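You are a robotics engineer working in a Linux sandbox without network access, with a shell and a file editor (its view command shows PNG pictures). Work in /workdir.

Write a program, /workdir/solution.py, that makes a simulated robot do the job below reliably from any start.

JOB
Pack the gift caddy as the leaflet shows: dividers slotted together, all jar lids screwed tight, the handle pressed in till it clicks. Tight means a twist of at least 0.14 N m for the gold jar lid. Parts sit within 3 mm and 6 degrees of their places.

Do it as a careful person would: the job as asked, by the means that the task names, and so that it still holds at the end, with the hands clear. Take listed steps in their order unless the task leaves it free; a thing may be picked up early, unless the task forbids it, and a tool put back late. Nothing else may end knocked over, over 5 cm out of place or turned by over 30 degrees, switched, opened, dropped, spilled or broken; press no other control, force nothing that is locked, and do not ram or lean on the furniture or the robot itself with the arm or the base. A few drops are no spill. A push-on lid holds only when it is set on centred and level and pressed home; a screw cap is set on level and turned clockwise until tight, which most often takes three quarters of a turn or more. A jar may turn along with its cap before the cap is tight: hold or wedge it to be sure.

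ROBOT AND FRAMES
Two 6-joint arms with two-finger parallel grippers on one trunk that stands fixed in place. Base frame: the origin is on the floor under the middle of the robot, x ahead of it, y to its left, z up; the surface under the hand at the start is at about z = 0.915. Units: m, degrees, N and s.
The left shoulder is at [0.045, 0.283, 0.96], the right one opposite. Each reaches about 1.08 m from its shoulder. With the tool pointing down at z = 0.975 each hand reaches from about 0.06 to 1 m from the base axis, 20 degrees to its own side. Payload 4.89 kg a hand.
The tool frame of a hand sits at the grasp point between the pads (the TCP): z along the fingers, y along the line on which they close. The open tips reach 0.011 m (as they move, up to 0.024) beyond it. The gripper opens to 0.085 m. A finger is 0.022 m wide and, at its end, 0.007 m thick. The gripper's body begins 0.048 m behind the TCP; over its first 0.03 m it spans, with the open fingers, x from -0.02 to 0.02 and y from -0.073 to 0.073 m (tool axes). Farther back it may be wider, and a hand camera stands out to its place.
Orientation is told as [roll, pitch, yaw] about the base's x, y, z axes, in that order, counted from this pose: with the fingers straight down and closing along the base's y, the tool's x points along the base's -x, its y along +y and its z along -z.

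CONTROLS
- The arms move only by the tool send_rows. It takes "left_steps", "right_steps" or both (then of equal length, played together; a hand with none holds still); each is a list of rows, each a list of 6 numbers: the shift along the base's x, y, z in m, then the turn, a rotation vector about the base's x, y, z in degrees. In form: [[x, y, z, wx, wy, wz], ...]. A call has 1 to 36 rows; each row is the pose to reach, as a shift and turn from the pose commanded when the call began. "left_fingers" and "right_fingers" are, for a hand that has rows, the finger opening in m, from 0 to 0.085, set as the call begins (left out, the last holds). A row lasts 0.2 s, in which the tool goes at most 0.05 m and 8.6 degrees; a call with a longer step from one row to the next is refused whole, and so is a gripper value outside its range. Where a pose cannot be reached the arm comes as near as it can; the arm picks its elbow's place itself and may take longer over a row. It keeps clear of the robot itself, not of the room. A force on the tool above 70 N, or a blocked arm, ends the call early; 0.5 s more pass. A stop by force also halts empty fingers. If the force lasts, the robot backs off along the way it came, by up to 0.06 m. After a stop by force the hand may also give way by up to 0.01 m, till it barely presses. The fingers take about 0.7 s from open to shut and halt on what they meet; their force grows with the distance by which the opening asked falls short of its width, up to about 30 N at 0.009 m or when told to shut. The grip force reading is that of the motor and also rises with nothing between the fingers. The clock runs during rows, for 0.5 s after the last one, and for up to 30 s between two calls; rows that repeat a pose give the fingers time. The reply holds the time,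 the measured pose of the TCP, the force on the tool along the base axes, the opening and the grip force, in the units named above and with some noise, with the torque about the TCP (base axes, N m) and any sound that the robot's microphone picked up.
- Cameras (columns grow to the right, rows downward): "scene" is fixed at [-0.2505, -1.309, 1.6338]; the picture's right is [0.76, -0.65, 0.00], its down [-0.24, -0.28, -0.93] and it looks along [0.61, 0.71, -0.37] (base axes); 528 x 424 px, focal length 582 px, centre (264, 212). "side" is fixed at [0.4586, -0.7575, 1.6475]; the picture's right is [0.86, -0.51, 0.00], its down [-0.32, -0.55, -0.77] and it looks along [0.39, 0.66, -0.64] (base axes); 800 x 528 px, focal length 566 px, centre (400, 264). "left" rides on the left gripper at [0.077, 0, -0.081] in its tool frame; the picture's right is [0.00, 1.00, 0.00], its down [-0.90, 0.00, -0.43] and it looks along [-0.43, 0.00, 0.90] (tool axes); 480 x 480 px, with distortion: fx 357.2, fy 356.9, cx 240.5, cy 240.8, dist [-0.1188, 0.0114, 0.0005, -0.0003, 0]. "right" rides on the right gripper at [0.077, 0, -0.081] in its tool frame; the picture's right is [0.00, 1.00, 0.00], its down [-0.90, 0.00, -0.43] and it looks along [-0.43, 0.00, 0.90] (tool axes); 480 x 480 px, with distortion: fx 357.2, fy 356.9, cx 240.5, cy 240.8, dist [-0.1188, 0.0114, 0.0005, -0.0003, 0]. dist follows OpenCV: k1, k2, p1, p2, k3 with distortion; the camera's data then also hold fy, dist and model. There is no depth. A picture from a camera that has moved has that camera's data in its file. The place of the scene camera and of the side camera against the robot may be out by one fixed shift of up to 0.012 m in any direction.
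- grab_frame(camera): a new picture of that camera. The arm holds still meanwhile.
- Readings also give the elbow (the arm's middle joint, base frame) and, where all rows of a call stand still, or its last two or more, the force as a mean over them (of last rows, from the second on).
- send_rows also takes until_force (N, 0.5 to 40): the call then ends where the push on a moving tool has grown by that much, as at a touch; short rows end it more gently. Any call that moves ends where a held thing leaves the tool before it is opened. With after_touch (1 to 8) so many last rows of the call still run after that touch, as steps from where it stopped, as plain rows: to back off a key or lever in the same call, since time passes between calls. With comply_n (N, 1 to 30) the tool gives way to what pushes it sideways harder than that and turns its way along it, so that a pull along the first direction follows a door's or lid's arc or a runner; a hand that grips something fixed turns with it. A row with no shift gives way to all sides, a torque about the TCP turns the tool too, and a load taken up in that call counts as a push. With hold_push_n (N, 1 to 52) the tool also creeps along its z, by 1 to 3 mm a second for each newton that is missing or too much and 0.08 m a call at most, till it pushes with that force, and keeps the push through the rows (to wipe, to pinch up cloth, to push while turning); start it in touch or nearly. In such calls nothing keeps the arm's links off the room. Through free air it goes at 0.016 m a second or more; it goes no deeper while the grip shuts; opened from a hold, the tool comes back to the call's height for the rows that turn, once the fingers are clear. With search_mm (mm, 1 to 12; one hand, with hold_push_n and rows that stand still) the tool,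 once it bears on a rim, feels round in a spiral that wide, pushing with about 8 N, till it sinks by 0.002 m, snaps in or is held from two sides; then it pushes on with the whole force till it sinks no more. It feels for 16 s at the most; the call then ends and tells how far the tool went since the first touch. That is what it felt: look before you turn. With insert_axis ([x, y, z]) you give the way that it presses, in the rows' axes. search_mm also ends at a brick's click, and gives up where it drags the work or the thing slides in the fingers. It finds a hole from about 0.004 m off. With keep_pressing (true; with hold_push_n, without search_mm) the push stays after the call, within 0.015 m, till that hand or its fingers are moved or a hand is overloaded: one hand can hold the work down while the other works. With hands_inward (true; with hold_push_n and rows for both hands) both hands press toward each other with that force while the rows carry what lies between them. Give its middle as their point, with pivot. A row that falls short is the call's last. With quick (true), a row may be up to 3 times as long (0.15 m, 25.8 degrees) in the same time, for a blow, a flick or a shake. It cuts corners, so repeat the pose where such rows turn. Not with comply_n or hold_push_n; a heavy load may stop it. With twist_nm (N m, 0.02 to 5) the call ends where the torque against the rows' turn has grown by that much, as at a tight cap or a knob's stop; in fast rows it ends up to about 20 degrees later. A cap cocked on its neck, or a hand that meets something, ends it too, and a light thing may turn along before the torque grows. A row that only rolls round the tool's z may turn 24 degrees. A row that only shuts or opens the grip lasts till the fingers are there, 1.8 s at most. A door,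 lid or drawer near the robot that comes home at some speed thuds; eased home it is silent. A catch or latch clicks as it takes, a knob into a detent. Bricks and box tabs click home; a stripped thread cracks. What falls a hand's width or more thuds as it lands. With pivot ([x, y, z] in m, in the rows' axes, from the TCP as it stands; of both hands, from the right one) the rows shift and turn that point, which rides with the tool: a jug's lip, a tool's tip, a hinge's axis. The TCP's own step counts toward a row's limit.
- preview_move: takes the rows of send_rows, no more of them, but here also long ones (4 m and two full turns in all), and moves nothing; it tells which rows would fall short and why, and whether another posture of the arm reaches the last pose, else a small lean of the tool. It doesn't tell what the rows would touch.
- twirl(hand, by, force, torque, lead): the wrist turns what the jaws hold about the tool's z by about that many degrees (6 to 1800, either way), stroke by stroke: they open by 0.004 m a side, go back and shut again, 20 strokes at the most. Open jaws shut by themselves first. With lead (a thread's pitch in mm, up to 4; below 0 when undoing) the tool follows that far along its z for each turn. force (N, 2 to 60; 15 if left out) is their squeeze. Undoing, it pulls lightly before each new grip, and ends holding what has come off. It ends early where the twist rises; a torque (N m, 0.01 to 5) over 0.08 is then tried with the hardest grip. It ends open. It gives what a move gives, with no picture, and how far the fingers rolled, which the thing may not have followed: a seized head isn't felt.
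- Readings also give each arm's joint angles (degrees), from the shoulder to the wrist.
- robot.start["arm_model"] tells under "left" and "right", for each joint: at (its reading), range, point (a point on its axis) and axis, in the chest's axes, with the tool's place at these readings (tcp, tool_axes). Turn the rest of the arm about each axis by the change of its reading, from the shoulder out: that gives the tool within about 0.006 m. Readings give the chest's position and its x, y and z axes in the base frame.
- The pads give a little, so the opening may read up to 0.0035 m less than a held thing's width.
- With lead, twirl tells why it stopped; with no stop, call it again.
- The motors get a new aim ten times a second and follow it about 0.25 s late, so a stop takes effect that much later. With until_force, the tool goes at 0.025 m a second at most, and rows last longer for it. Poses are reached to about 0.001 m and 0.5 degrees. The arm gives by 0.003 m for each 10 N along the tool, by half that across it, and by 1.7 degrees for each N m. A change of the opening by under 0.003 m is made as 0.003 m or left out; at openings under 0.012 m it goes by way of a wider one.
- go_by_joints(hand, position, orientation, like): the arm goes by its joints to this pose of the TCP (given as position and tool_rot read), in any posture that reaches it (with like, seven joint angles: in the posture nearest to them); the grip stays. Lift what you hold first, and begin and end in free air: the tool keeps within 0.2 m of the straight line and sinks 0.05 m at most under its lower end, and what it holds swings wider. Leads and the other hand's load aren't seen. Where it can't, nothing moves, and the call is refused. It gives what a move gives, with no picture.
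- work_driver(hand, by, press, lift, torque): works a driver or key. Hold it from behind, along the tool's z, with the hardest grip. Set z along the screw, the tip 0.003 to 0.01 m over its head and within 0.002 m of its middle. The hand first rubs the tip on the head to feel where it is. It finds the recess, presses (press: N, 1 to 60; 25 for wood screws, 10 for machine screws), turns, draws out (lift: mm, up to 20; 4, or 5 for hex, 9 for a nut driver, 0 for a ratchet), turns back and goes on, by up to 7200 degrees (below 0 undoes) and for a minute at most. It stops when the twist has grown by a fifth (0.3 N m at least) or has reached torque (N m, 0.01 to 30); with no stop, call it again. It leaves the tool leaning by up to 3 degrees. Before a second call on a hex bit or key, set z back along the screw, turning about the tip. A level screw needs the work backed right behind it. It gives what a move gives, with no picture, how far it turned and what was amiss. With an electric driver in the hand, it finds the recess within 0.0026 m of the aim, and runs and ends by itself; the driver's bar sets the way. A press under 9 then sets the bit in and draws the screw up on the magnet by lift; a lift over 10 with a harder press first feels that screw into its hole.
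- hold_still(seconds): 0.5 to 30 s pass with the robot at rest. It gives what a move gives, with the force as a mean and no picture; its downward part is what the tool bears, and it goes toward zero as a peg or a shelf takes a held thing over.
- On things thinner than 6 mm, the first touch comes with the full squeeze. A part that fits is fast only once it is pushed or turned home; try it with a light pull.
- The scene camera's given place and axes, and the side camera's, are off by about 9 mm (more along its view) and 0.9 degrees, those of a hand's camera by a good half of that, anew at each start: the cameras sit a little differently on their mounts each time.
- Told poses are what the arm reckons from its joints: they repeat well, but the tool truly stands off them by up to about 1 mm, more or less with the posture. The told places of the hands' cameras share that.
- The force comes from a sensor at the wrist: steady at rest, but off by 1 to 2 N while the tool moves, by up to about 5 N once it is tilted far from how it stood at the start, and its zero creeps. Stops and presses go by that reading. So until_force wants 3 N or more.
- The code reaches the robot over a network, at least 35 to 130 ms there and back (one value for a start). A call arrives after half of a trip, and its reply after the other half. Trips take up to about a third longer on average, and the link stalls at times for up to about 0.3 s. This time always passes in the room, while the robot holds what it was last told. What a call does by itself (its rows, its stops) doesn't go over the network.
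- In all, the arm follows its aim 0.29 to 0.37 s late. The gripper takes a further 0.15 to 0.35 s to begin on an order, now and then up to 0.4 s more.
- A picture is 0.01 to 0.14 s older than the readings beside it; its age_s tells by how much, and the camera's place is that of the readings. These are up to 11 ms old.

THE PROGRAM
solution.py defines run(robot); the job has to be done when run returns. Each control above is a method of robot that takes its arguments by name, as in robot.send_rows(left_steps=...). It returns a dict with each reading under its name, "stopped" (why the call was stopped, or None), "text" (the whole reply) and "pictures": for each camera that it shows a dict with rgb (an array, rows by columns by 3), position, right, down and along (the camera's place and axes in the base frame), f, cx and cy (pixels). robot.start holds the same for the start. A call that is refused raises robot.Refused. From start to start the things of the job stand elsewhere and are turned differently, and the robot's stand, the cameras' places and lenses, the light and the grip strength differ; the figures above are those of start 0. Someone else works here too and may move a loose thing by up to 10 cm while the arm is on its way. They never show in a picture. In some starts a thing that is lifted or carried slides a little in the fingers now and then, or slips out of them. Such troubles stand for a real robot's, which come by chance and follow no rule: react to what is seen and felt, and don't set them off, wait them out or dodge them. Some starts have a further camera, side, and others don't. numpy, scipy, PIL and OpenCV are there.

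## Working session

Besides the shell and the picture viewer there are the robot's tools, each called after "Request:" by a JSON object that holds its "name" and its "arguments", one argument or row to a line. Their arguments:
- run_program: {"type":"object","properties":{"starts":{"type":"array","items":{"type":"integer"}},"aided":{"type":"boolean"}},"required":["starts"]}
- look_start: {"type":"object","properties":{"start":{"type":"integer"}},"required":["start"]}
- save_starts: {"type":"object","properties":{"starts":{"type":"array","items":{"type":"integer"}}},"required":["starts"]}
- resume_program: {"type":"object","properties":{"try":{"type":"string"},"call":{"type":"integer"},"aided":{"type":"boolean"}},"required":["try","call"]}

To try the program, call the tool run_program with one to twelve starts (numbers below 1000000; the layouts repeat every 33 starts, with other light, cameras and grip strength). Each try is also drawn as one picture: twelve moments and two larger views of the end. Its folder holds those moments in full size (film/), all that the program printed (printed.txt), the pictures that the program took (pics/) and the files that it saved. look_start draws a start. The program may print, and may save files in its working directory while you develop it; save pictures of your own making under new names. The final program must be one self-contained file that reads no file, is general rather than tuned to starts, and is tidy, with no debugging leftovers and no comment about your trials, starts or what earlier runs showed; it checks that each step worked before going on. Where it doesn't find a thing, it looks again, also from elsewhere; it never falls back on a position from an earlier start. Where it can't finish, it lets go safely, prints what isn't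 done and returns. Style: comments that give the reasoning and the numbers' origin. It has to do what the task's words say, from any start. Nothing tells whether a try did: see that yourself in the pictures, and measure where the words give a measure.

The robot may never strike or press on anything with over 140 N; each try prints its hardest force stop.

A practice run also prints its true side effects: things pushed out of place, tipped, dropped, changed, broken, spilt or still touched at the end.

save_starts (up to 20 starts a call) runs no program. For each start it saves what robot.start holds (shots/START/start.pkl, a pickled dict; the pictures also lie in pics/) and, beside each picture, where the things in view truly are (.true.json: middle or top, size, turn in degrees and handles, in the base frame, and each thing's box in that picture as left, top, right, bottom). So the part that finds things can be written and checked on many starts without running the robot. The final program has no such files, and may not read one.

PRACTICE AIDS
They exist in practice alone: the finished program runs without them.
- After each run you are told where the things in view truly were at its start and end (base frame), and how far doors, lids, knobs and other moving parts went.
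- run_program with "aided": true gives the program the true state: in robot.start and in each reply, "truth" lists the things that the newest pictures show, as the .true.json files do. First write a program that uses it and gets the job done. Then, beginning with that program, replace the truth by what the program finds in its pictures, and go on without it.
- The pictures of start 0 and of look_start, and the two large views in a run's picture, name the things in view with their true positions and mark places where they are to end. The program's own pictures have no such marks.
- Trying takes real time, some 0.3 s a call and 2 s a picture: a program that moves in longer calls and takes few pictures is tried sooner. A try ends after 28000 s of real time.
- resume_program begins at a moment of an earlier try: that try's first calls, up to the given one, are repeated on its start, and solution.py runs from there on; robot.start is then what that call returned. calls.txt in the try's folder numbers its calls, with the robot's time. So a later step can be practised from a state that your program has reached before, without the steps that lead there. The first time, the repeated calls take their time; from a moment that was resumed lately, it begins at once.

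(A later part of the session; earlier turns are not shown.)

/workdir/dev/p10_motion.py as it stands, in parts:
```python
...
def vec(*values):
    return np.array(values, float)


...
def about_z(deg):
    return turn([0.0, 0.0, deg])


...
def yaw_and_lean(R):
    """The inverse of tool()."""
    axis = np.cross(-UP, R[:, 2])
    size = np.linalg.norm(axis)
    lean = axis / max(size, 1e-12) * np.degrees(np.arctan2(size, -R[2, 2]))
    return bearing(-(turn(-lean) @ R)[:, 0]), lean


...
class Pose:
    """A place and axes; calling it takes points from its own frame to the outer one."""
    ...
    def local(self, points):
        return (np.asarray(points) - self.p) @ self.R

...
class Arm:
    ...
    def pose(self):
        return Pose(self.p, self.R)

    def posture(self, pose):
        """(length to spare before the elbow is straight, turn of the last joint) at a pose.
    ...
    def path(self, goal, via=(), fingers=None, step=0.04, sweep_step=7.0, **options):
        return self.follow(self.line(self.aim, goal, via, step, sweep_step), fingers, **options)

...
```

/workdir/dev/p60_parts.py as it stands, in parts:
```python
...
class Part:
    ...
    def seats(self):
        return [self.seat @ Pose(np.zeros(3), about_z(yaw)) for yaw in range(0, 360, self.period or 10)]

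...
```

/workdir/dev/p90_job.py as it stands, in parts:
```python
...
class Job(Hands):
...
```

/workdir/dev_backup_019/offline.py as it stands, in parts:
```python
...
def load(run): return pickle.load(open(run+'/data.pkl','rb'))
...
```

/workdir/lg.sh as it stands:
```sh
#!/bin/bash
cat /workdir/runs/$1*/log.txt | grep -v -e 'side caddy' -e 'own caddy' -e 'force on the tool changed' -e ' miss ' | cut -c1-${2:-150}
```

```bash
cd /workdir && ./lg.sh 021 200; ls runs/021_start4 runs/021_start4/film; cat runs/021_start4/printed.txt | tail -30
```

```text
#124 ==== step 4 t 308.8000 cpu 1
#131  short divider 2 r=0.82 [0.623  0.2027 0.9165] -159.7 t90.0 err [-1.2  0.3  0.5] 0.3 tilt 90
#131 plan short divider 2 0.5400 left [20. -0. -0.  0.] [-90.  -0. -90.   0.]
#134 hover short divider 2 r=0.85 [0.6232 0.2025 0.9164] -159.7 t90.0 err [-1.   0.1  0.4] 0.3 tilt 90
#138 floor [ 0.04    0.1601 -2.8363]
#140 grip short divider 2 0.0419 t 340.8000
#143 TROUBLE there is no room to take the short divider 2 [0.64   0.2301 1.0902] t 358.1000
#144   STOP stopped in row 5 (left hand): the arm was blocked (forearm on something outside); the commanded pose is now the measured one
#145   STOP stopped in row 8 (left hand): the arm was blocked (forearm on something outside); the commanded pose is now the measured one
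#156  short divider 2 r=0.49 [0.6402 0.3124 0.915 ] 87.0 t0.0 err [-0.8 -0.6 -0.1] -0.0 tilt 180
#156 plan short divider 2 0.6800 left [87. -0. -0.  0.] [-0. -0.  0.  0.]
#159 hover short divider 2 r=0.88 [0.6405 0.3128 0.915 ] 87.0 t0.0 err [-0.5 -0.2 -0.1] -0.0 tilt 180
#163 grip short divider 2 0.0029 t 394.8000
#168 held short divider 2 r=0.41 [-0.1  1.8  0.2]
#168 held short divider 2 r=0.41 [0.5854 0.0298 0.9779] 0.2 t0.2 err [-0.6 -0.3 -2.2] 0.2 tilt 180
#171 down [ 0.1586 -0.0294 18.4479] [-0.1  0.2  1.5]
#174 down [ 1.4586 -0.0294 18.5479] [-0.6  0.1  1.6]
#177 down [-1.6414  0.0706 18.5479] [0.  0.7 1.7]
#180 down [ 0.4586  1.2706 18.4479] [-0.3  0.1  1.4]
#183 down [-0.0414 -1.1294 18.6479] [-0.4  0.2  0.9]
#187 held short divider 2 r=0.45 [-0.2  0.1  0.6]
#187 held short divider 2 r=0.45 [0.5866 0.028  0.9785] 0.3 t0.4 err [ 0.5 -0.1 -2.6] 0.3 tilt 180
#190 down [ 0.2053 -0.1087 18.7127] [-0.2  0.4  1.4]
#193 down [ 1.6053 -0.2087 18.5127] [-1.   0.4  1.7]
#196 down [-1.4947  0.2913 18.7127] [0.  0.2 2.2]
#199 down [-0.1947  1.5913 18.4127] [-0.2  0.1  1. ]
#202 down [-0.0947 -1.4087 18.4127] [-0.1  0.8  1.4]
#206 held short divider 2 r=0.44 [ 0.3 -0.3  0.5]
#206 held short divider 2 r=0.44 [0.5852 0.026  0.9789] -0.3 t0.1 err [ 0.1  0.  -2.2] -0.3 tilt 180
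#209 down [ 0.3914 -0.1662 18.7247] [-0.5  0.6  1.2]
#212 down [ 0.7914  0.5338 18.4247] [-0.3  0.4  1. ]
#215 down [-0.8086 -0.4662 18.4247] [-0.2  0.1  1. ]
#218 down [ 0.2914  1.6338 18.4247] [ 0.2 -0.2  1.3]
#221 down [ 0.1914 -1.1662 18.5247] [-0.4  0.2  2. ]
#222 TROUBLE the short divider 2 does not go down to its place [0.5842 0.0224 0.9793] t 485.1000
#236  short divider 2 r=0.42 [0.6402 0.3118 0.915 ] 86.9 t0.0 err [-0.8 -0.2 -0.1] -0.1 tilt 180
#236 plan short divider 2 0.6800 left [87. -0. -0.  0.] [-0.  0.  0. -0.]
#239 hover short divider 2 r=0.86 [0.6406 0.3122 0.915 ] 86.9 t0.0 err [-0.4  0.2 -0.1] -0.1 tilt 180
#243 grip short divider 2 0.0029 t 534.8000
#248 held short divider 2 r=0.41 [-0.2  2.   0.6]
#248 held short divider 2 r=0.41 [0.5855 0.024  0.9772] -0.7 t0.1 err [-0.5  0.  -1.9] 0.3 tilt 180
#251 down [-0.0387 -0.0653 18.5252] [-0.8  0.5  1.8]
#254 down [ 1.4613  0.2347 18.1252] [-0.2  0.5  1.6]
#257 down [-1.2387  0.0347 17.9252] [0.  0.4 1.6]
#260 down [ 0.0613  1.5347 18.3252] [0.  0.1 0.7]
#263 down [-0.4387 -1.6653 18.1252] [-0.1  0.3  1.8]
#267 held short divider 2 r=0.43 [ 0.1 -0.1  0.9]
#267 held short divider 2 r=0.43 [0.5844 0.0212 0.9788] -0.8 t0.2 err [-0.6  0.2 -2.3] 0.2 tilt 179
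#270 down [ 0.0424  0.3051 18.1931] [-0.1  0.7  1.4]
#273 down [ 1.1424  0.1051 18.0931] [0.2 0.2 0.9]
#276 down [-0.8576 -0.3949 18.1931] [0.1 0.4 1.2]
#279 down [ 0.2424  1.5051 18.3931] [-0.2  0.2  0.7]
#282 down [-0.0576 -1.5949 17.8931] [0.3 0.6 1.4]
#286 held short divider 2 r=0.43 [-0.5  0.1  0.9]
#286 held short divider 2 r=0.43 [0.5846 0.0182 0.9788] -0.7 t0.1 err [ 0.6  0.2 -2.3] 0.3 tilt 180
#289 down [-0.2313  0.1641 38.6056] [-0.1  0.4  0.1]
#292 down [ 1.7687 -0.2359 17.4056] [-0.3  0.1  1.5]
#295 down [-1.2313  0.0641 16.7056] [0.  0.  1.7]
#298 down [-0.3313  1.3641 16.9056] [0.  0.1 1.4]
#301 down [-0.3313 -1.1359 16.9056] [-0.4  0.9  0.9]
ABORT ('TROUBLE', Trouble('the short divider 2 does not go down to its place'), array([0.5841, 0.0134, 0.9791]), 't', 625.2)
#302 Traceback (most recent call last):
  File "solution.py", line 1658, in attempt
    self.work_on(part)
    ~~~~~~~~~~~~^^^^^^
  File "solution.py", line 1626, in work_on
    arm = self.put(part)
  File "solution.py", line 1527, in put
    raise Trouble(f"the {part.name} does not go down to its place")
<run_path>.Trouble: the short divider 2 does not go down to its place

During handling of the above exception, another exception occurred:

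Traceback (most recent call last):
  File "solution.py", line 1764, in run
    step()
    ~~~~^^
  File "solution.py", line 1680, in <lambda>
    return [self.begin, *[lambda part=part: self.attempt(part) for part in [self.caddy, *contents, *again, handle]], self.end]
                                            ~~~~~~~~~~~~^^^^^^
  File "solution.py", line 1662, in attempt
    say("TROUBLE", trouble, part.pose.p if part.pose else None, "t", self.link.reply["t"])
    ~~~^^^^^^^^^^^^^^^^^^^^^^^^^^^^^^^^^^^^^^^^^^^^^^^^^^^^^^^^^^^^^^^^^^^^^^^^^^^^^^^^^^^
  File "solution.py", line 1714, in say
    if _T[0]>MAXT: _L.write('ABORT '+str(w)+'\n'); _L.flush(); raise RuntimeError('too many troubles')
                                                               ^^^^^^^^^^^^^^^^^^^^^^^^^^^^^^^^^^^^^^^
RuntimeError: too many troubles

runs/021_start4:
calls.txt
film
film.png
log.txt
pics
printed.txt
replies.txt
s4.pkl
solution.py
v0127.pkl
v0129.pkl
v0131.pkl
v0134.pkl
v0152.pkl
v0154.pkl
v0156.pkl
v0159.pkl
v0167.pkl
v0168.pkl
v0186.pkl
v0187.pkl
v0205.pkl
v0206.pkl
v0232.pkl
v0234.pkl
v0236.pkl
v0239.pkl
v0247.pkl
v0248.pkl
v0266.pkl
v0267.pkl
v0285.pkl
v0286.pkl

runs/021_start4/film:
00_0s.png
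01_29s.png
02_54s.png
03_100s.png
04_128s.png
05_171s.png
06_216s.png
07_272s.png
08_349s.png
09_415s.png
10_515s.png
11_625s.png
nts, *again, handle]], self.end]
                                            ~~~~~~~~~~~~^^^^^^
  File "solution.py", line 1662, in attempt
    say("TROUBLE", trouble, part.pose.p if part.pose else None, "t", self.link.reply["t"])
    ~~~^^^^^^^^^^^^^^^^^^^^^^^^^^^^^^^^^^^^^^^^^^^^^^^^^^^^^^^^^^^^^^^^^^^^^^^^^^^^^^^^^^^
  File "solution.py", line 1714, in say
    if _T[0]>MAXT: _L.write('ABORT '+str(w)+'\n'); _L.flush(); raise RuntimeError('too many troubles')
                                                               ^^^^^^^^^^^^^^^^^^^^^^^^^^^^^^^^^^^^^^^
RuntimeError: too many troubles
```

View /workdir/runs/021_start4/film.png

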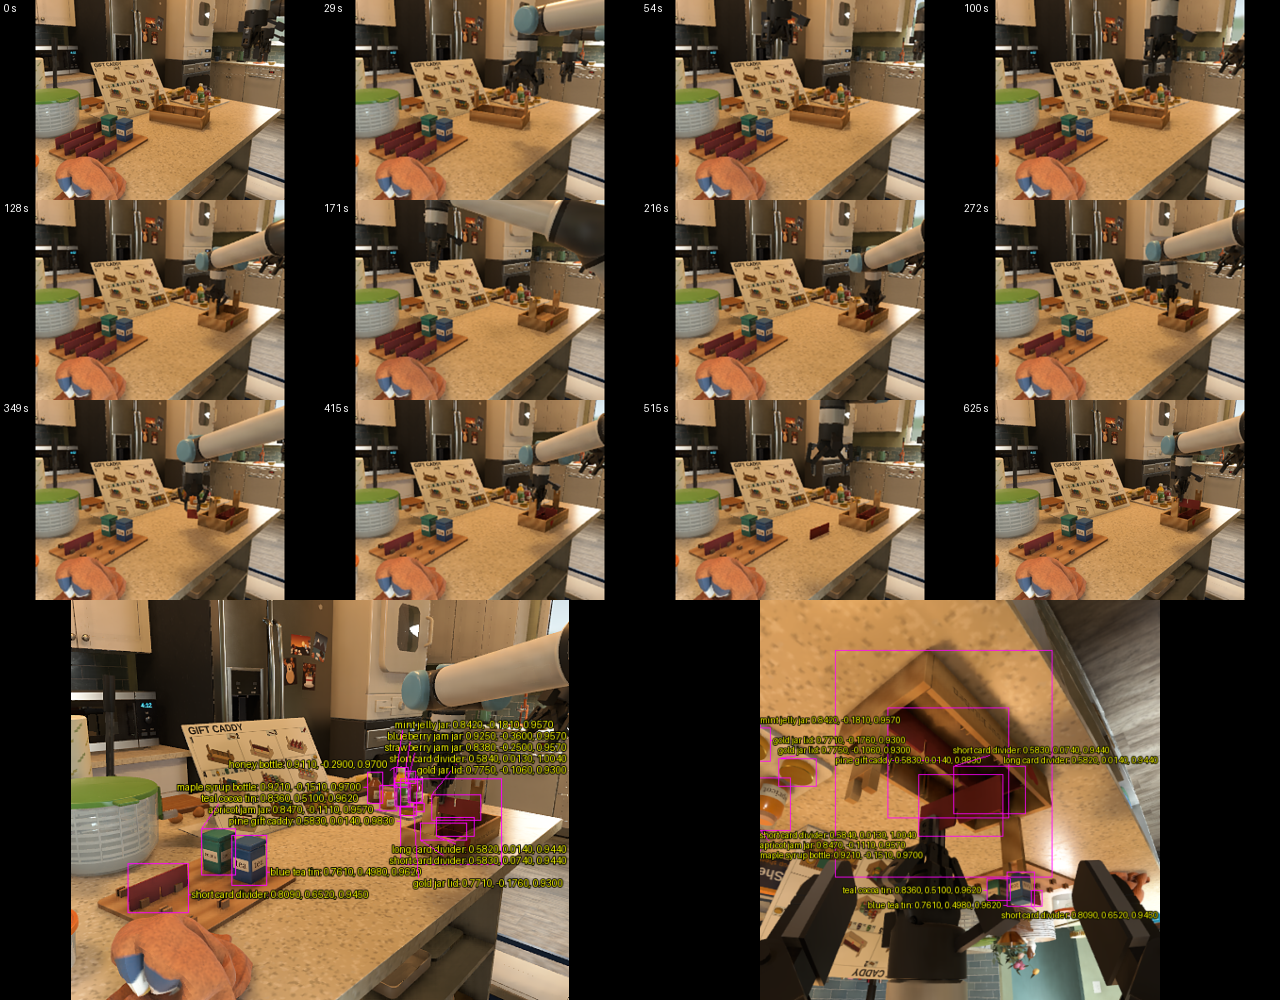

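```bash
cd /workdir && cat dev/offline.py tmp/vm.py tmp/common.py tmp/ed.py; awk '/^#14[1-9] /,/^#150 /' runs/021_start4/replies.txt | grep -E '^#|left_position|left_tool_rot|stopped|left_elbow|left_width|left_joint' | cut -c1-200 | head -70
```

```text
import pickle,glob,os,sys,time,types
src=''.join(open(f).read() for f in sorted(glob.glob('/workdir/dev/p[0-9]*.py')))
exec(compile(src,'parts','exec'))
np.set_printoptions(precision=4,suppress=True,linewidth=170)
def load(run): return pickle.load(open(run+'/data.pkl','rb'))
def mkview(d,mount=None,gain=np.ones(3)):
    arm=types.SimpleNamespace(p=d['p'],R=d['R'],width=d['width'],gain=gain,mount=np.zeros(6) if mount is None else mount)
    return View(d['shot'],arm)
def mounts(run):
    f=run+'/mounts.pkl'
    if not os.path.exists(f):
        S=load(run)['shots']
        pickle.dump({h:solve_mount([mkview(S[f'{h[0]}cal{i}']) for i in range(5)])[0] for h in('left','right')},open(f,'wb'))
    return pickle.load(open(f,'rb'))
def views(run):
    D=load(run); M=mounts(run)
    G={h:counter_gain([mkview(D['shots'][f'{h[0]}cal{i}'],M[h]) for i in range(5)]) for h in M}
    return {k:mkview(d,M[d['arm']],G[d['arm']]) for k,d in D['shots'].items()},D['truth']
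def bgr(v,sc=1): return cv2.resize(np.ascontiguousarray(v.rgb[...,::-1].astype(np.uint8)),None,fx=sc,fy=sc,interpolation=cv2.INTER_CUBIC)
def dots(im,px,col,sc=1,r=1):
    for u,w in np.reshape(px,(-1,2)):
        if abs(u)<5000 and abs(w)<5000: cv2.circle(im,(int((u+.5)*sc*16-8),int((w+.5)*sc*16-8)),int(r*16),col,-1,cv2.LINE_AA,4)
def grid_im(ims,cols):
    ims=list(ims); H=max(i.shape[0] for i in ims); W=max(i.shape[1] for i in ims)
    ims=[cv2.copyMakeBorder(i,0,H-i.shape[0],0,W-i.shape[1],cv2.BORDER_CONSTANT) for i in ims]
    while len(ims)%cols: ims.append(ims[0]*0)
    return np.vstack([np.hstack(ims[i:i+cols]) for i in range(0,len(ims),cols)])
def ortho(v,o,ex,ey,xr,yr,s=5,step=10):
    """rectify onto plane o+a*ex+b*ey, ranges in mm, b upward"""
    a=np.arange(xr[0],xr[1],1/s); b=np.arange(yr[1],yr[0],-1/s); A,B=np.meshgrid(a,b)
    P=o+A[...,None]/1000*np.array(ex)+B[...,None]/1000*np.array(ey)
    px=v.project(P).astype(np.float32)
    im=cv2.remap(v.rgb.astype(np.float32),px,None,cv2.INTER_CUBIC)[...,::-1].clip(0,255).astype(np.uint8).copy()
    for x in range(int(np.ceil(xr[0]/step))*step,int(xr[1]),step):
        for y in range(int(np.ceil(yr[0]/step))*step,int(yr[1]),step):
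            cv2.circle(im,(int(round((x-xr[0])*s)),int(round((yr[1]-y)*s))),1,(255,255,0),-1)
        cv2.putText(im,str(x),(int((x-xr[0])*s)-8,im.shape[0]-3),0,.35,(255,255,255),1)
    for y in range(int(np.ceil(yr[0]/step))*step,int(yr[1]),step): cv2.putText(im,str(y),(0,int((yr[1]-y)*s)+3),0,.35,(255,255,255),1)
    return im
def vload(run,n):
    d=pickle.load(open(f'{run}/v{n:04d}.pkl','rb')); v=mkview(d,d['mount'],d['gain']); v.truth=d['truth']; v.arm=d['arm']; return v
def rot(im): return np.ascontiguousarray(im[::-1,::-1])
def overlay(v,items,sc=1.5):
    im=bgr(v,sc)
    for sh,P in items: dots(im,v.project(P(shown_edges(sh,P,v)[0])),(0,255,255),sc,.8)
    return rot(im)
def crop(v,items,c,R,size=360):
    u,w=v.project(c); k=size/2/R
    M=np.float32([[-k,0,size/2+k*u],[0,-k,size/2+k*w]])
    im=cv2.warpAffine(v.rgb[...,::-1].astype(np.uint8).copy(),M,(size,size),flags=cv2.INTER_CUBIC)
    for sh,P in items: dots(im,v.project(P(shown_edges(sh,P,v)[0]))@M[:,:2].T+M[:,2],(255,255,0),1,1)
    return im
KEY={'lid':'lid','cocoa':'cocoa','tea':'tea t','long':'long','short':'short'}
def truth_of(part,truth):
    k=part.name.split()[0]; return [t for t in truth if KEY.get(k,k) in t['name']]
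def true_pose(part,t):
    R=about_z(t['yaw']); mid=np.array([0,0,.033]) if part.shape is JAR else np.array([0,0,.068]) if part.shape is CADDY else part.shape.middle
    return Pose(np.array(t['centre'])-R@mid,R)
def scene():
    s=Scene.__new__(Scene); s.caddy,s.parts=caddy_part(),leaflet_parts(); return s
def survey_views(run,ns=(12,14,16,18,20,22,34,36,38,40,42,44)):
    vs=[vload(run,n) for n in ns]; T={}
    import json
    s=int(run.split('start')[-1])
    for v in vs:
        for t in v.truth: T[t['name'],tuple(np.round(t['centre'],2))]=t
    return vs,list(T.values())
# vm.py run scale cols n...
import sys,pickle,cv2,numpy as np,glob
run=glob.glob(f'/workdir/runs/{sys.argv[1]}*')[0]; sc=float(sys.argv[2]); cols=int(sys.argv[3]); ims=[]
for n in sys.argv[4:]:
    d=pickle.load(open(f'{run}/v{int(n):04d}.pkl','rb'))
    im=cv2.resize(np.ascontiguousarray(d['shot']['rgb'][::-1,::-1,::-1]),None,fx=sc,fy=sc,interpolation=cv2.INTER_CUBIC); cv2.putText(im,n,(5,15),0,.5,(0,255,255),1); ims.append(im)
while len(ims)%cols: ims.append(ims[0]*0)
cv2.imwrite('/workdir/tmp/a.png',np.vstack([np.hstack(ims[i:i+cols]) for i in range(0,len(ims),cols)]))
import sys; sys.path.insert(0,'/workdir/dev')
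from offline import *
import re
def events(run,tags):
    """yield (scene, part, view number, line) for log lines with the tags"""
    R='/workdir/runs/'+run; step=0
    for l in open(R+'/log.txt').read().splitlines():
        m=re.match(r'#(\d+) ==== step (\d+)',l)
        if m: step=int(m[2])
        m=re.match(r'#(\d+) (\w+) ([a-z 0-9]+?) r=([\d.]+) \[(.*?)\] (\S+) t(\S+)',l)
        if not m or m[2] not in tags: continue
        St=pickle.load(open(f'{R}/s{step}.pkl','rb')); S=scene()
        for p,d in zip([S.caddy,*S.parts],St['parts']):
            p.pose=Pose(*d['pose']) if d['pose'] is not None else None; p.packed=d['packed']
        part=[p for p in [S.caddy,*S.parts] if p.name==m[3]][0]
        yield S,part,int(m[1]),Pose([float(x) for x in m[5].split()],about_z(float(m[6]))),float(m[4]),R
def nearest_truth(part,v,p):
    ts=[true_pose(part,t) for t in truth_of(part,v.truth)]
    T=min(ts,key=lambda T:np.linalg.norm(T.p-p),default=None)
    return T if T is not None and np.linalg.norm(T.p-p)<.012 else None
def sub(f,*pairs):
    f='/workdir/dev/'+f; s=open(f).read()
    for a,b in zip(pairs[::2],pairs[1::2]):
        assert a in s,(f,a[:60]); s=s.replace(a,b)
    open(f,'w').write(s)
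def between(f,a,b,new):
    f='/workdir/dev/'+f; s=open(f).read(); i=s.index(a); j=s.index(b,i+1) if b else len(s)
    open(f,'w').write(s[:i]+new+s[j:])
#141 send_rows {'left_steps': 36}
left_position: [0.6592, 0.2022, 1.0106]
left_tool_rot: [0.1, 0.0, -55.5]
left_width: 0.0419
left_joint angles: [7.9, 20.1, 0.0, 85.7, 105.8, 90.1, -47.6]
left_elbow: [0.204, 0.3928, 1.359]
#142 send_rows {'left_steps': 21}
left_position: [0.6611, 0.1931, 1.1104]
left_tool_rot: [0.0, 0.1, -90.1]
left_width: 0.0419
left_joint angles: [8.7, 18.7, 0.0, 72.7, 91.5, 90.1, -81.4]
left_elbow: [0.1939, 0.392, 1.3619]
#143 send_rows {'left_steps': 18}
left_position: [0.6191, 0.193, 1.111]
left_tool_rot: [90.3, 0.2, -89.9]
left_width: 0.0419
left_joint angles: [15.6, 23.7, 0.0, 126.3, 240.3, 105.7, -90.2]
left_elbow: [0.2231, 0.3671, 1.349]
#144 send_rows {'left_steps': 36}
left_position: [0.6189, 0.193, 1.0809]
left_tool_rot: [90.3, 0.2, -89.9]
left_width: 0.0419
left_joint angles: [15.6, 28.2, 0.0, 126.7, 245.3, 105.7, -90.2]
left_elbow: [0.252, 0.3589, 1.3341]
stopped in row 5 (left hand): the arm was blocked (forearm on something outside); the commanded pose is now the measured one
#145 send_rows {'left_steps': 36, 'until_force': 4.0}
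left_position: [0.6172, 0.1937, 1.085]
left_tool_rot: [91.2, 0.0, -89.8]
left_width: 0.0419
left_joint angles: [15.5, 28.3, 0.0, 126.7, 246.2, 105.7, -90.3]
left_elbow: [0.252, 0.3589, 1.3341]
stopped in row 8 (left hand): the arm was blocked (forearm on something outside); the commanded pose is now the measured one
#146 send_rows {'left_steps': 2, 'left_fingers': 0.0489}
left_position: [0.6167, 0.1933, 1.0854]
left_tool_rot: [91.5, 0.0, -89.9]
left_width: 0.0491
left_joint angles: [15.5, 28.4, 0.0, 126.6, 246.4, 105.6, -90.4]
left_elbow: [0.2531, 0.3591, 1.334]
#147 send_rows {'left_steps': 5}
left_position: [0.5938, 0.194, 1.0826]
left_tool_rot: [91.3, 0.0, -89.8]
left_width: 0.0491
left_joint angles: [16.6, 27.1, 0.0, 129.9, 248.3, 106.8, -90.4]
left_elbow: [0.244, 0.3581, 1.3379]
#148 send_rows {'left_steps': 2}
left_position: [0.5916, 0.1935, 1.0849]
left_tool_rot: [91.3, 0.0, -89.8]
left_width: 0.0491
left_joint angles: [16.8, 26.7, 0.0, 130.1, 248.1, 107.0, -90.4]
left_elbow: [0.2409, 0.3578, 1.34]
#149 send_rows {'left_steps': 2, 'left_fingers': 0.0561}
left_position: [0.5915, 0.1935, 1.085]
left_tool_rot: [91.3, 0.0, -89.8]
left_width: 0.056
left_joint angles: [16.8, 26.7, 0.0, 130.1, 248.1, 107.0, -90.4]
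left_elbow: [0.2409, 0.3578, 1.34]
#150 send_rows {'left_steps': 2}
```

```bash
cd /workdir && python tmp/vm.py 021_start4 1 3 127 129 131 134 156 159 2>&1 | tail -3
```

```text
(no output)
```

View /workdir/tmp/a.png

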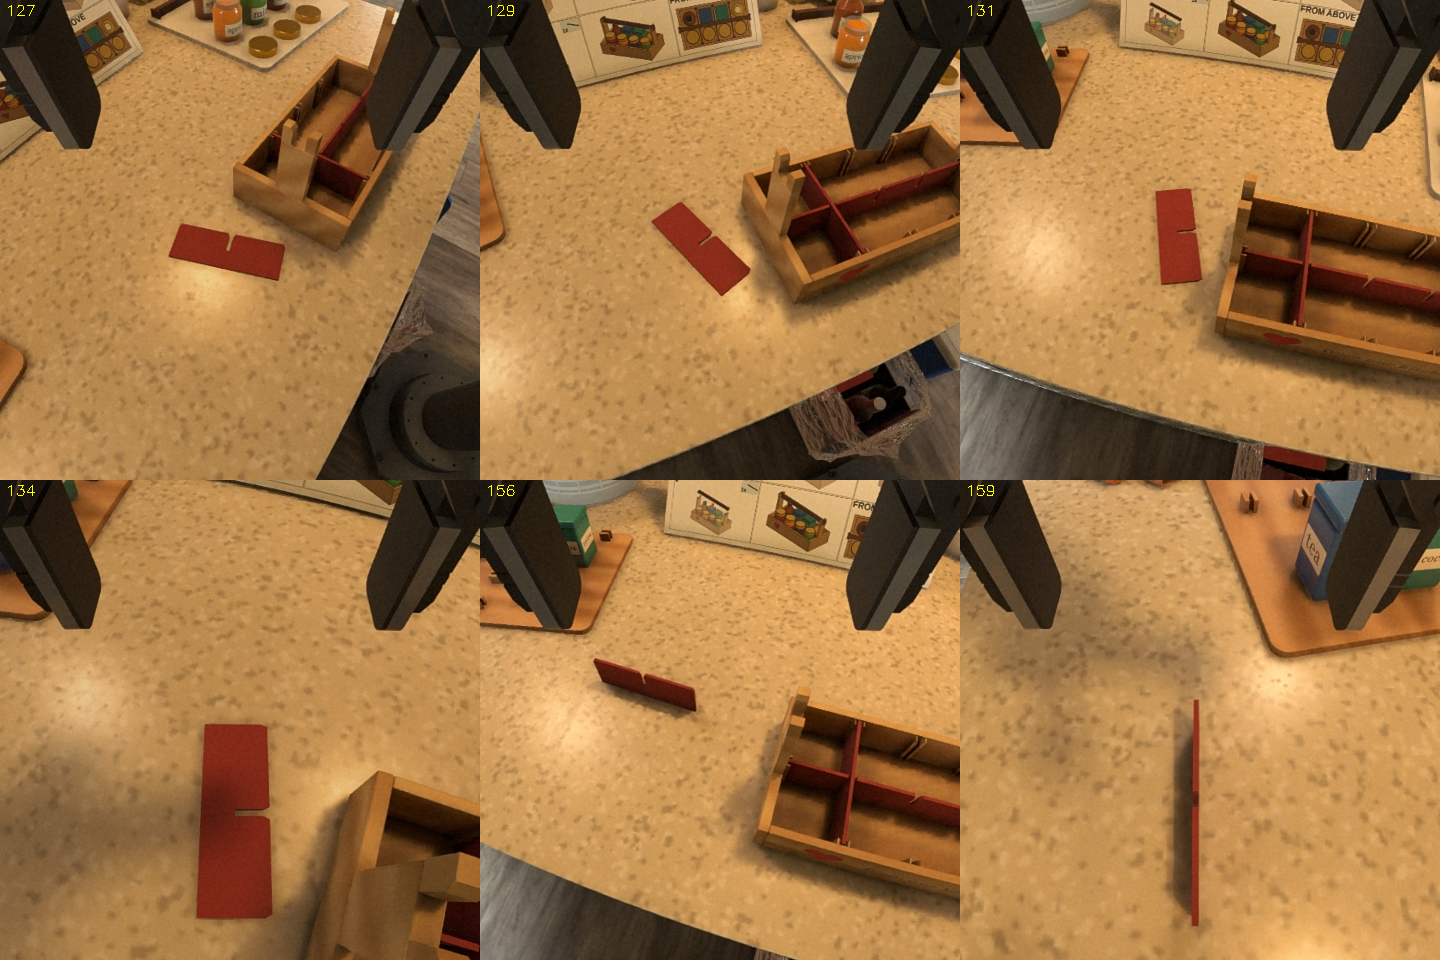

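```bash
cd /workdir/tmp && cat > h1.py <<'E'
import sys; sys.path.insert(0,'/workdir/dev')
from offline import *
def mkjob(run,step):
    S=pickle.load(open(f'/workdir/runs/{run}/s{step}.pkl','rb'))
    R=types.SimpleNamespace(start={**S['reply'],'arm_model':S['model'],'chest position':S['chest']})
    job=Job(R)
    for n,(m,g) in S['arms'].items(): job.arms[n].mount,job.arms[n].gain=m,g
    for p,d in zip([job.caddy,*job.parts],S['parts']):
        for k,v in d.items(): setattr(p,k,Pose(*v) if k=='pose' and v is not None else v)
    return job
if __name__=='__main__':
    job=mkjob('021_start4',4); part=job.parts[2]
    part.pose=Pose([0.64,0.2301,1.0902],about_z(90))
    for yaw in (90,-90):
        part.pose=Pose([0.64,0.2301,1.0902],about_z(yaw))
        near=part.pose.local(vec(0.6191, 0.193, 1.111))[0]
        hs=[h for h in part.holds if h.pose.p[0]*np.sign(near)<-0.02]
        for h in hs:
            at=part.pose@h.pose; a=job.arms['right']
            print(yaw,at.p,np.round(np.r_[yaw_and_lean(at.R)]),a.posture(at),[np.round(a.posture(job.caddy.pose@s@h.pose),2) for s in part.seats()])
E
python h1.py
```

```text
90 [0.64   0.2671 1.138 ] [90.  0. -0.  0.] (np.float64(-0.07707387904814855), np.float64(48.738543631704445)) [array([  0.16, -28.  ]), array([  0.21, 148.92])]
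90 [0.64   0.2638 1.1378] [90.  8. -0.  0.] (np.float64(-0.04708262004094188), np.float64(50.309723675558665)) [array([  0.19, -29.22]), array([  0.18, 150.76])]
90 [0.64   0.2704 1.1378] [90. -8.  0.  0.] (np.float64(-0.1062780302495735), np.float64(46.71944932313351)) [array([  0.13, -26.44]), array([  0.24, 147.42])]
90 [0.64   0.2605 1.1371] [90. 16. -0.  0.] (np.float64(-0.01663568658965986), np.float64(51.40690155558025)) [array([  0.22, -30.04]), array([  0.15, 152.89])]
90 [0.64   0.2737 1.1371] [ 90. -16.   0.   0.] (np.float64(-0.13444453167699932), np.float64(44.258830045443574)) [array([  0.09, -24.59]), array([  0.27, 146.33])]
90 [0.64   0.2574 1.136 ] [90. 24. -0.  0.] (np.float64(0.013836998099111653), np.float64(51.97578179390692)) [array([  0.25, -30.37]), array([  0.12, 155.25])]
90 [0.64   0.2768 1.136 ] [ 90. -24.   0.   0.] (np.float64(-0.16138997404106836), np.float64(41.34956005601473)) [array([  0.06, -22.49]), array([  0.3 , 145.74])]
90 [0.64   0.2671 1.138 ] [-90.   0.  -0.   0.] (np.float64(-0.07707387904814855), np.float64(-131.26145636829557)) [array([  0.16, 152.  ]), array([  0.21, -31.08])]
90 [0.64   0.2704 1.1378] [-90.  -8.   0.   0.] (np.float64(-0.1062780302495735), np.float64(-133.2805506768665)) [array([  0.13, 153.56]), array([  0.24, -32.58])]
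90 [0.64   0.2638 1.1378] [-90.   8.  -0.   0.] (np.float64(-0.04708262004094188), np.float64(-129.69027632444136)) [array([  0.19, 150.78]), array([  0.18, -29.24])]
90 [0.64   0.2737 1.1371] [-90. -16.   0.   0.] (np.float64(-0.13444453167699932), np.float64(-135.74116995455643)) [array([  0.09, 155.41]), array([  0.27, -33.67])]
90 [0.64   0.2605 1.1371] [-90.  16.  -0.   0.] (np.float64(-0.01663568658965986), np.float64(-128.59309844441975)) [array([  0.22, 149.96]), array([  0.15, -27.11])]
90 [0.64   0.2768 1.136 ] [-90. -24.   0.   0.] (np.float64(-0.16138997404106836), np.float64(-138.65043994398528)) [array([  0.06, 157.51]), array([  0.3 , -34.26])]
90 [0.64   0.2574 1.136 ] [-90.  24.  -0.   0.] (np.float64(0.013836998099111653), np.float64(-128.02421820609308)) [array([  0.25, 149.63]), array([  0.12, -24.75])]
-90 [0.64   0.2671 1.138 ] [-90.   0.  -0.   0.] (np.float64(-0.07707387904814855), np.float64(-131.26145636829554)) [array([  0.21, -31.08]), array([  0.16, 152.  ])]
-90 [0.64   0.2704 1.1378] [-90.  -8.  -0.   0.] (np.float64(-0.1062780302495735), np.float64(-133.28055067686648)) [array([  0.24, -32.58]), array([  0.13, 153.56])]
-90 [0.64   0.2638 1.1378] [-90.   8.   0.  -0.] (np.float64(-0.04708262004094188), np.float64(-129.6902763244413)) [array([  0.18, -29.24]), array([  0.19, 150.78])]
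-90 [0.64   0.2737 1.1371] [-90. -16.  -0.   0.] (np.float64(-0.13444453167699932), np.float64(-135.74116995455643)) [array([  0.27, -33.67]), array([  0.09, 155.41])]
-90 [0.64   0.2605 1.1371] [-90.  16.   0.  -0.] (np.float64(-0.01663568658965986), np.float64(-128.59309844441972)) [array([  0.15, -27.11]), array([  0.22, 149.96])]
-90 [0.64   0.2768 1.136 ] [-90. -24.  -0.   0.] (np.float64(-0.16138997404106836), np.float64(-138.65043994398525)) [array([  0.3 , -34.26]), array([  0.06, 157.51])]
-90 [0.64   0.2574 1.136 ] [-90.  24.   0.  -0.] (np.float64(0.013836998099111653), np.float64(-128.02421820609305)) [array([  0.12, -24.75]), array([  0.25, 149.63])]
-90 [0.64   0.2671 1.138 ] [90.  0. -0.  0.] (np.float64(-0.07707387904814855), np.float64(48.73854363170447)) [array([  0.21, 148.92]), array([  0.16, -28.  ])]
-90 [0.64   0.2638 1.1378] [90.  8.  0. -0.] (np.float64(-0.04708262004094188), np.float64(50.309723675558686)) [array([  0.18, 150.76]), array([  0.19, -29.22])]
-90 [0.64   0.2704 1.1378] [90. -8. -0.  0.] (np.float64(-0.1062780302495735), np.float64(46.719449323133524)) [array([  0.24, 147.42]), array([  0.13, -26.44])]
-90 [0.64   0.2605 1.1371] [90. 16.  0. -0.] (np.float64(-0.01663568658965986), np.float64(51.40690155558027)) [array([  0.15, 152.89]), array([  0.22, -30.04])]
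-90 [0.64   0.2737 1.1371] [ 90. -16.  -0.   0.] (np.float64(-0.13444453167699932), np.float64(44.25883004544359)) [array([  0.27, 146.33]), array([  0.09, -24.59])]
-90 [0.64   0.2574 1.136 ] [90. 24.  0. -0.] (np.float64(0.013836998099111653), np.float64(51.97578179390693)) [array([  0.12, 155.25]), array([  0.25, -30.37])]
-90 [0.64   0.2768 1.136 ] [ 90. -24.  -0.   0.] (np.float64(-0.16138997404106836), np.float64(41.34956005601475)) [array([  0.3 , 145.74]), array([  0.06, -22.49])]
```

```bash
cd /workdir/tmp && python - <<'E'
import pickle,glob
d=pickle.load(open('/workdir/runs/021_start4/v0156.pkl','rb'))
for t in d['truth'][:4]: print(t)
E
cd /workdir; grep -l "left the tool" runs/*/log.txt | while read f; do echo $f; grep -B3 "slipped out" $f | cut -c1-170; done 2>/dev/null | head -60
```

```text
{'name': 'pine gift caddy', 'centre': [0.586, 0.03, 0.983], 'size': [0.258, 0.134, 0.136], 'yaw': -90.0, 'tilt': 0, 'foot_top_z': [0.915, 1.051]}
{'name': 'long card divider', 'centre': [0.586, 0.03, 0.944], 'size': [0.238, 0.003, 0.042], 'yaw': 90.0, 'tilt': 0, 'foot_top_z': [0.923, 0.965]}
{'name': 'short card divider', 'centre': [0.809, 0.652, 0.945], 'size': [0.118, 0.003, 0.042], 'yaw': -81.0, 'tilt': 0, 'foot_top_z': [0.924, 0.966]}
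{'name': 'short card divider', 'centre': [0.641, 0.313, 0.936], 'size': [0.118, 0.003, 0.042], 'yaw': -93.0, 'tilt': 180, 'foot_top_z': [0.915, 0.957]}
runs/010_start0/log.txt
runs/011_start0/log.txt
runs/014_start0/log.txt
runs/015_start0/log.txt
runs/016_start0/log.txt
runs/017_start3/log.txt
runs/017_start6/log.txt
runs/018_start1/log.txt
runs/018_start2/log.txt
runs/018_start4/log.txt
#138 grip short divider 1 0.0029 t 292.6000
#138 carry 37 0.0886
#139   STOP stopped in row 36 (left hand): the held thing left the tool; the commanded pose is now the measured one
#139 TROUBLE the short divider 1 slipped out of the hand [0.6258 0.2174 1.0106] t 300.3000
--
#177 grip short divider 2 0.0029 t 377.6000
#177 carry 38 0.0832
#178   STOP stopped in row 6 (left hand): the held thing left the tool; the commanded pose is now the measured one
#178 TROUBLE the short divider 2 slipped out of the hand [0.6999 0.6349 0.952 ] t 379.2000
runs/018_start5/log.txt
runs/020_start10/log.txt
#195 hover tea tin r=0.63 [0.7583 0.4168 0.924 ] -3.7 t0.0 err [-0.7 -0.2 -0.8] 0.3 tilt 0
#199 grip tea tin 0.0467 t 450.8000
#200   STOP stopped in row 11 (left hand): the held thing left the tool; the commanded pose is now the measured one
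#200 TROUBLE the tea tin slipped out of the hand [0.7179 0.3159 0.9536] t 453.6000
runs/020_start4/log.txt
#133 grip short divider 2 0.0029 t 298.5000
#135   STOP stopped in row 8 (left hand): the held thing left the tool; the commanded pose is now the measured one
#135   SOUND heard: thud
#135 TROUBLE the short divider 2 slipped out of the hand [0.6193 0.1511 1.0644] t 308.8000
--
#338 hover mint jar r=0.41 [ 0.8423 -0.1813  0.9241] 3.0 t0.1 err [ 0.3 -0.3 -3.4] 97.0 tilt 0
#342 grip mint jar 0.0389 t 755.5000
#343   STOP stopped in row 14 (right hand): the held thing left the tool; the commanded pose is now the measured one
ABORT ('TROUBLE', Trouble('the mint jar slipped out of the hand'), array([ 0.7106, -0.1268,  0.9536]), 't', 758.9)
--
  File "solution.py", line 231, in follow
    stopped = self.send(rows, fingers, **options)
  File "solution.py", line 205, in send
    raise Trouble(f"the {part.name} slipped out of the hand")
<run_path>.Trouble: the mint jar slipped out of the hand
runs/020_start7/log.txt
```

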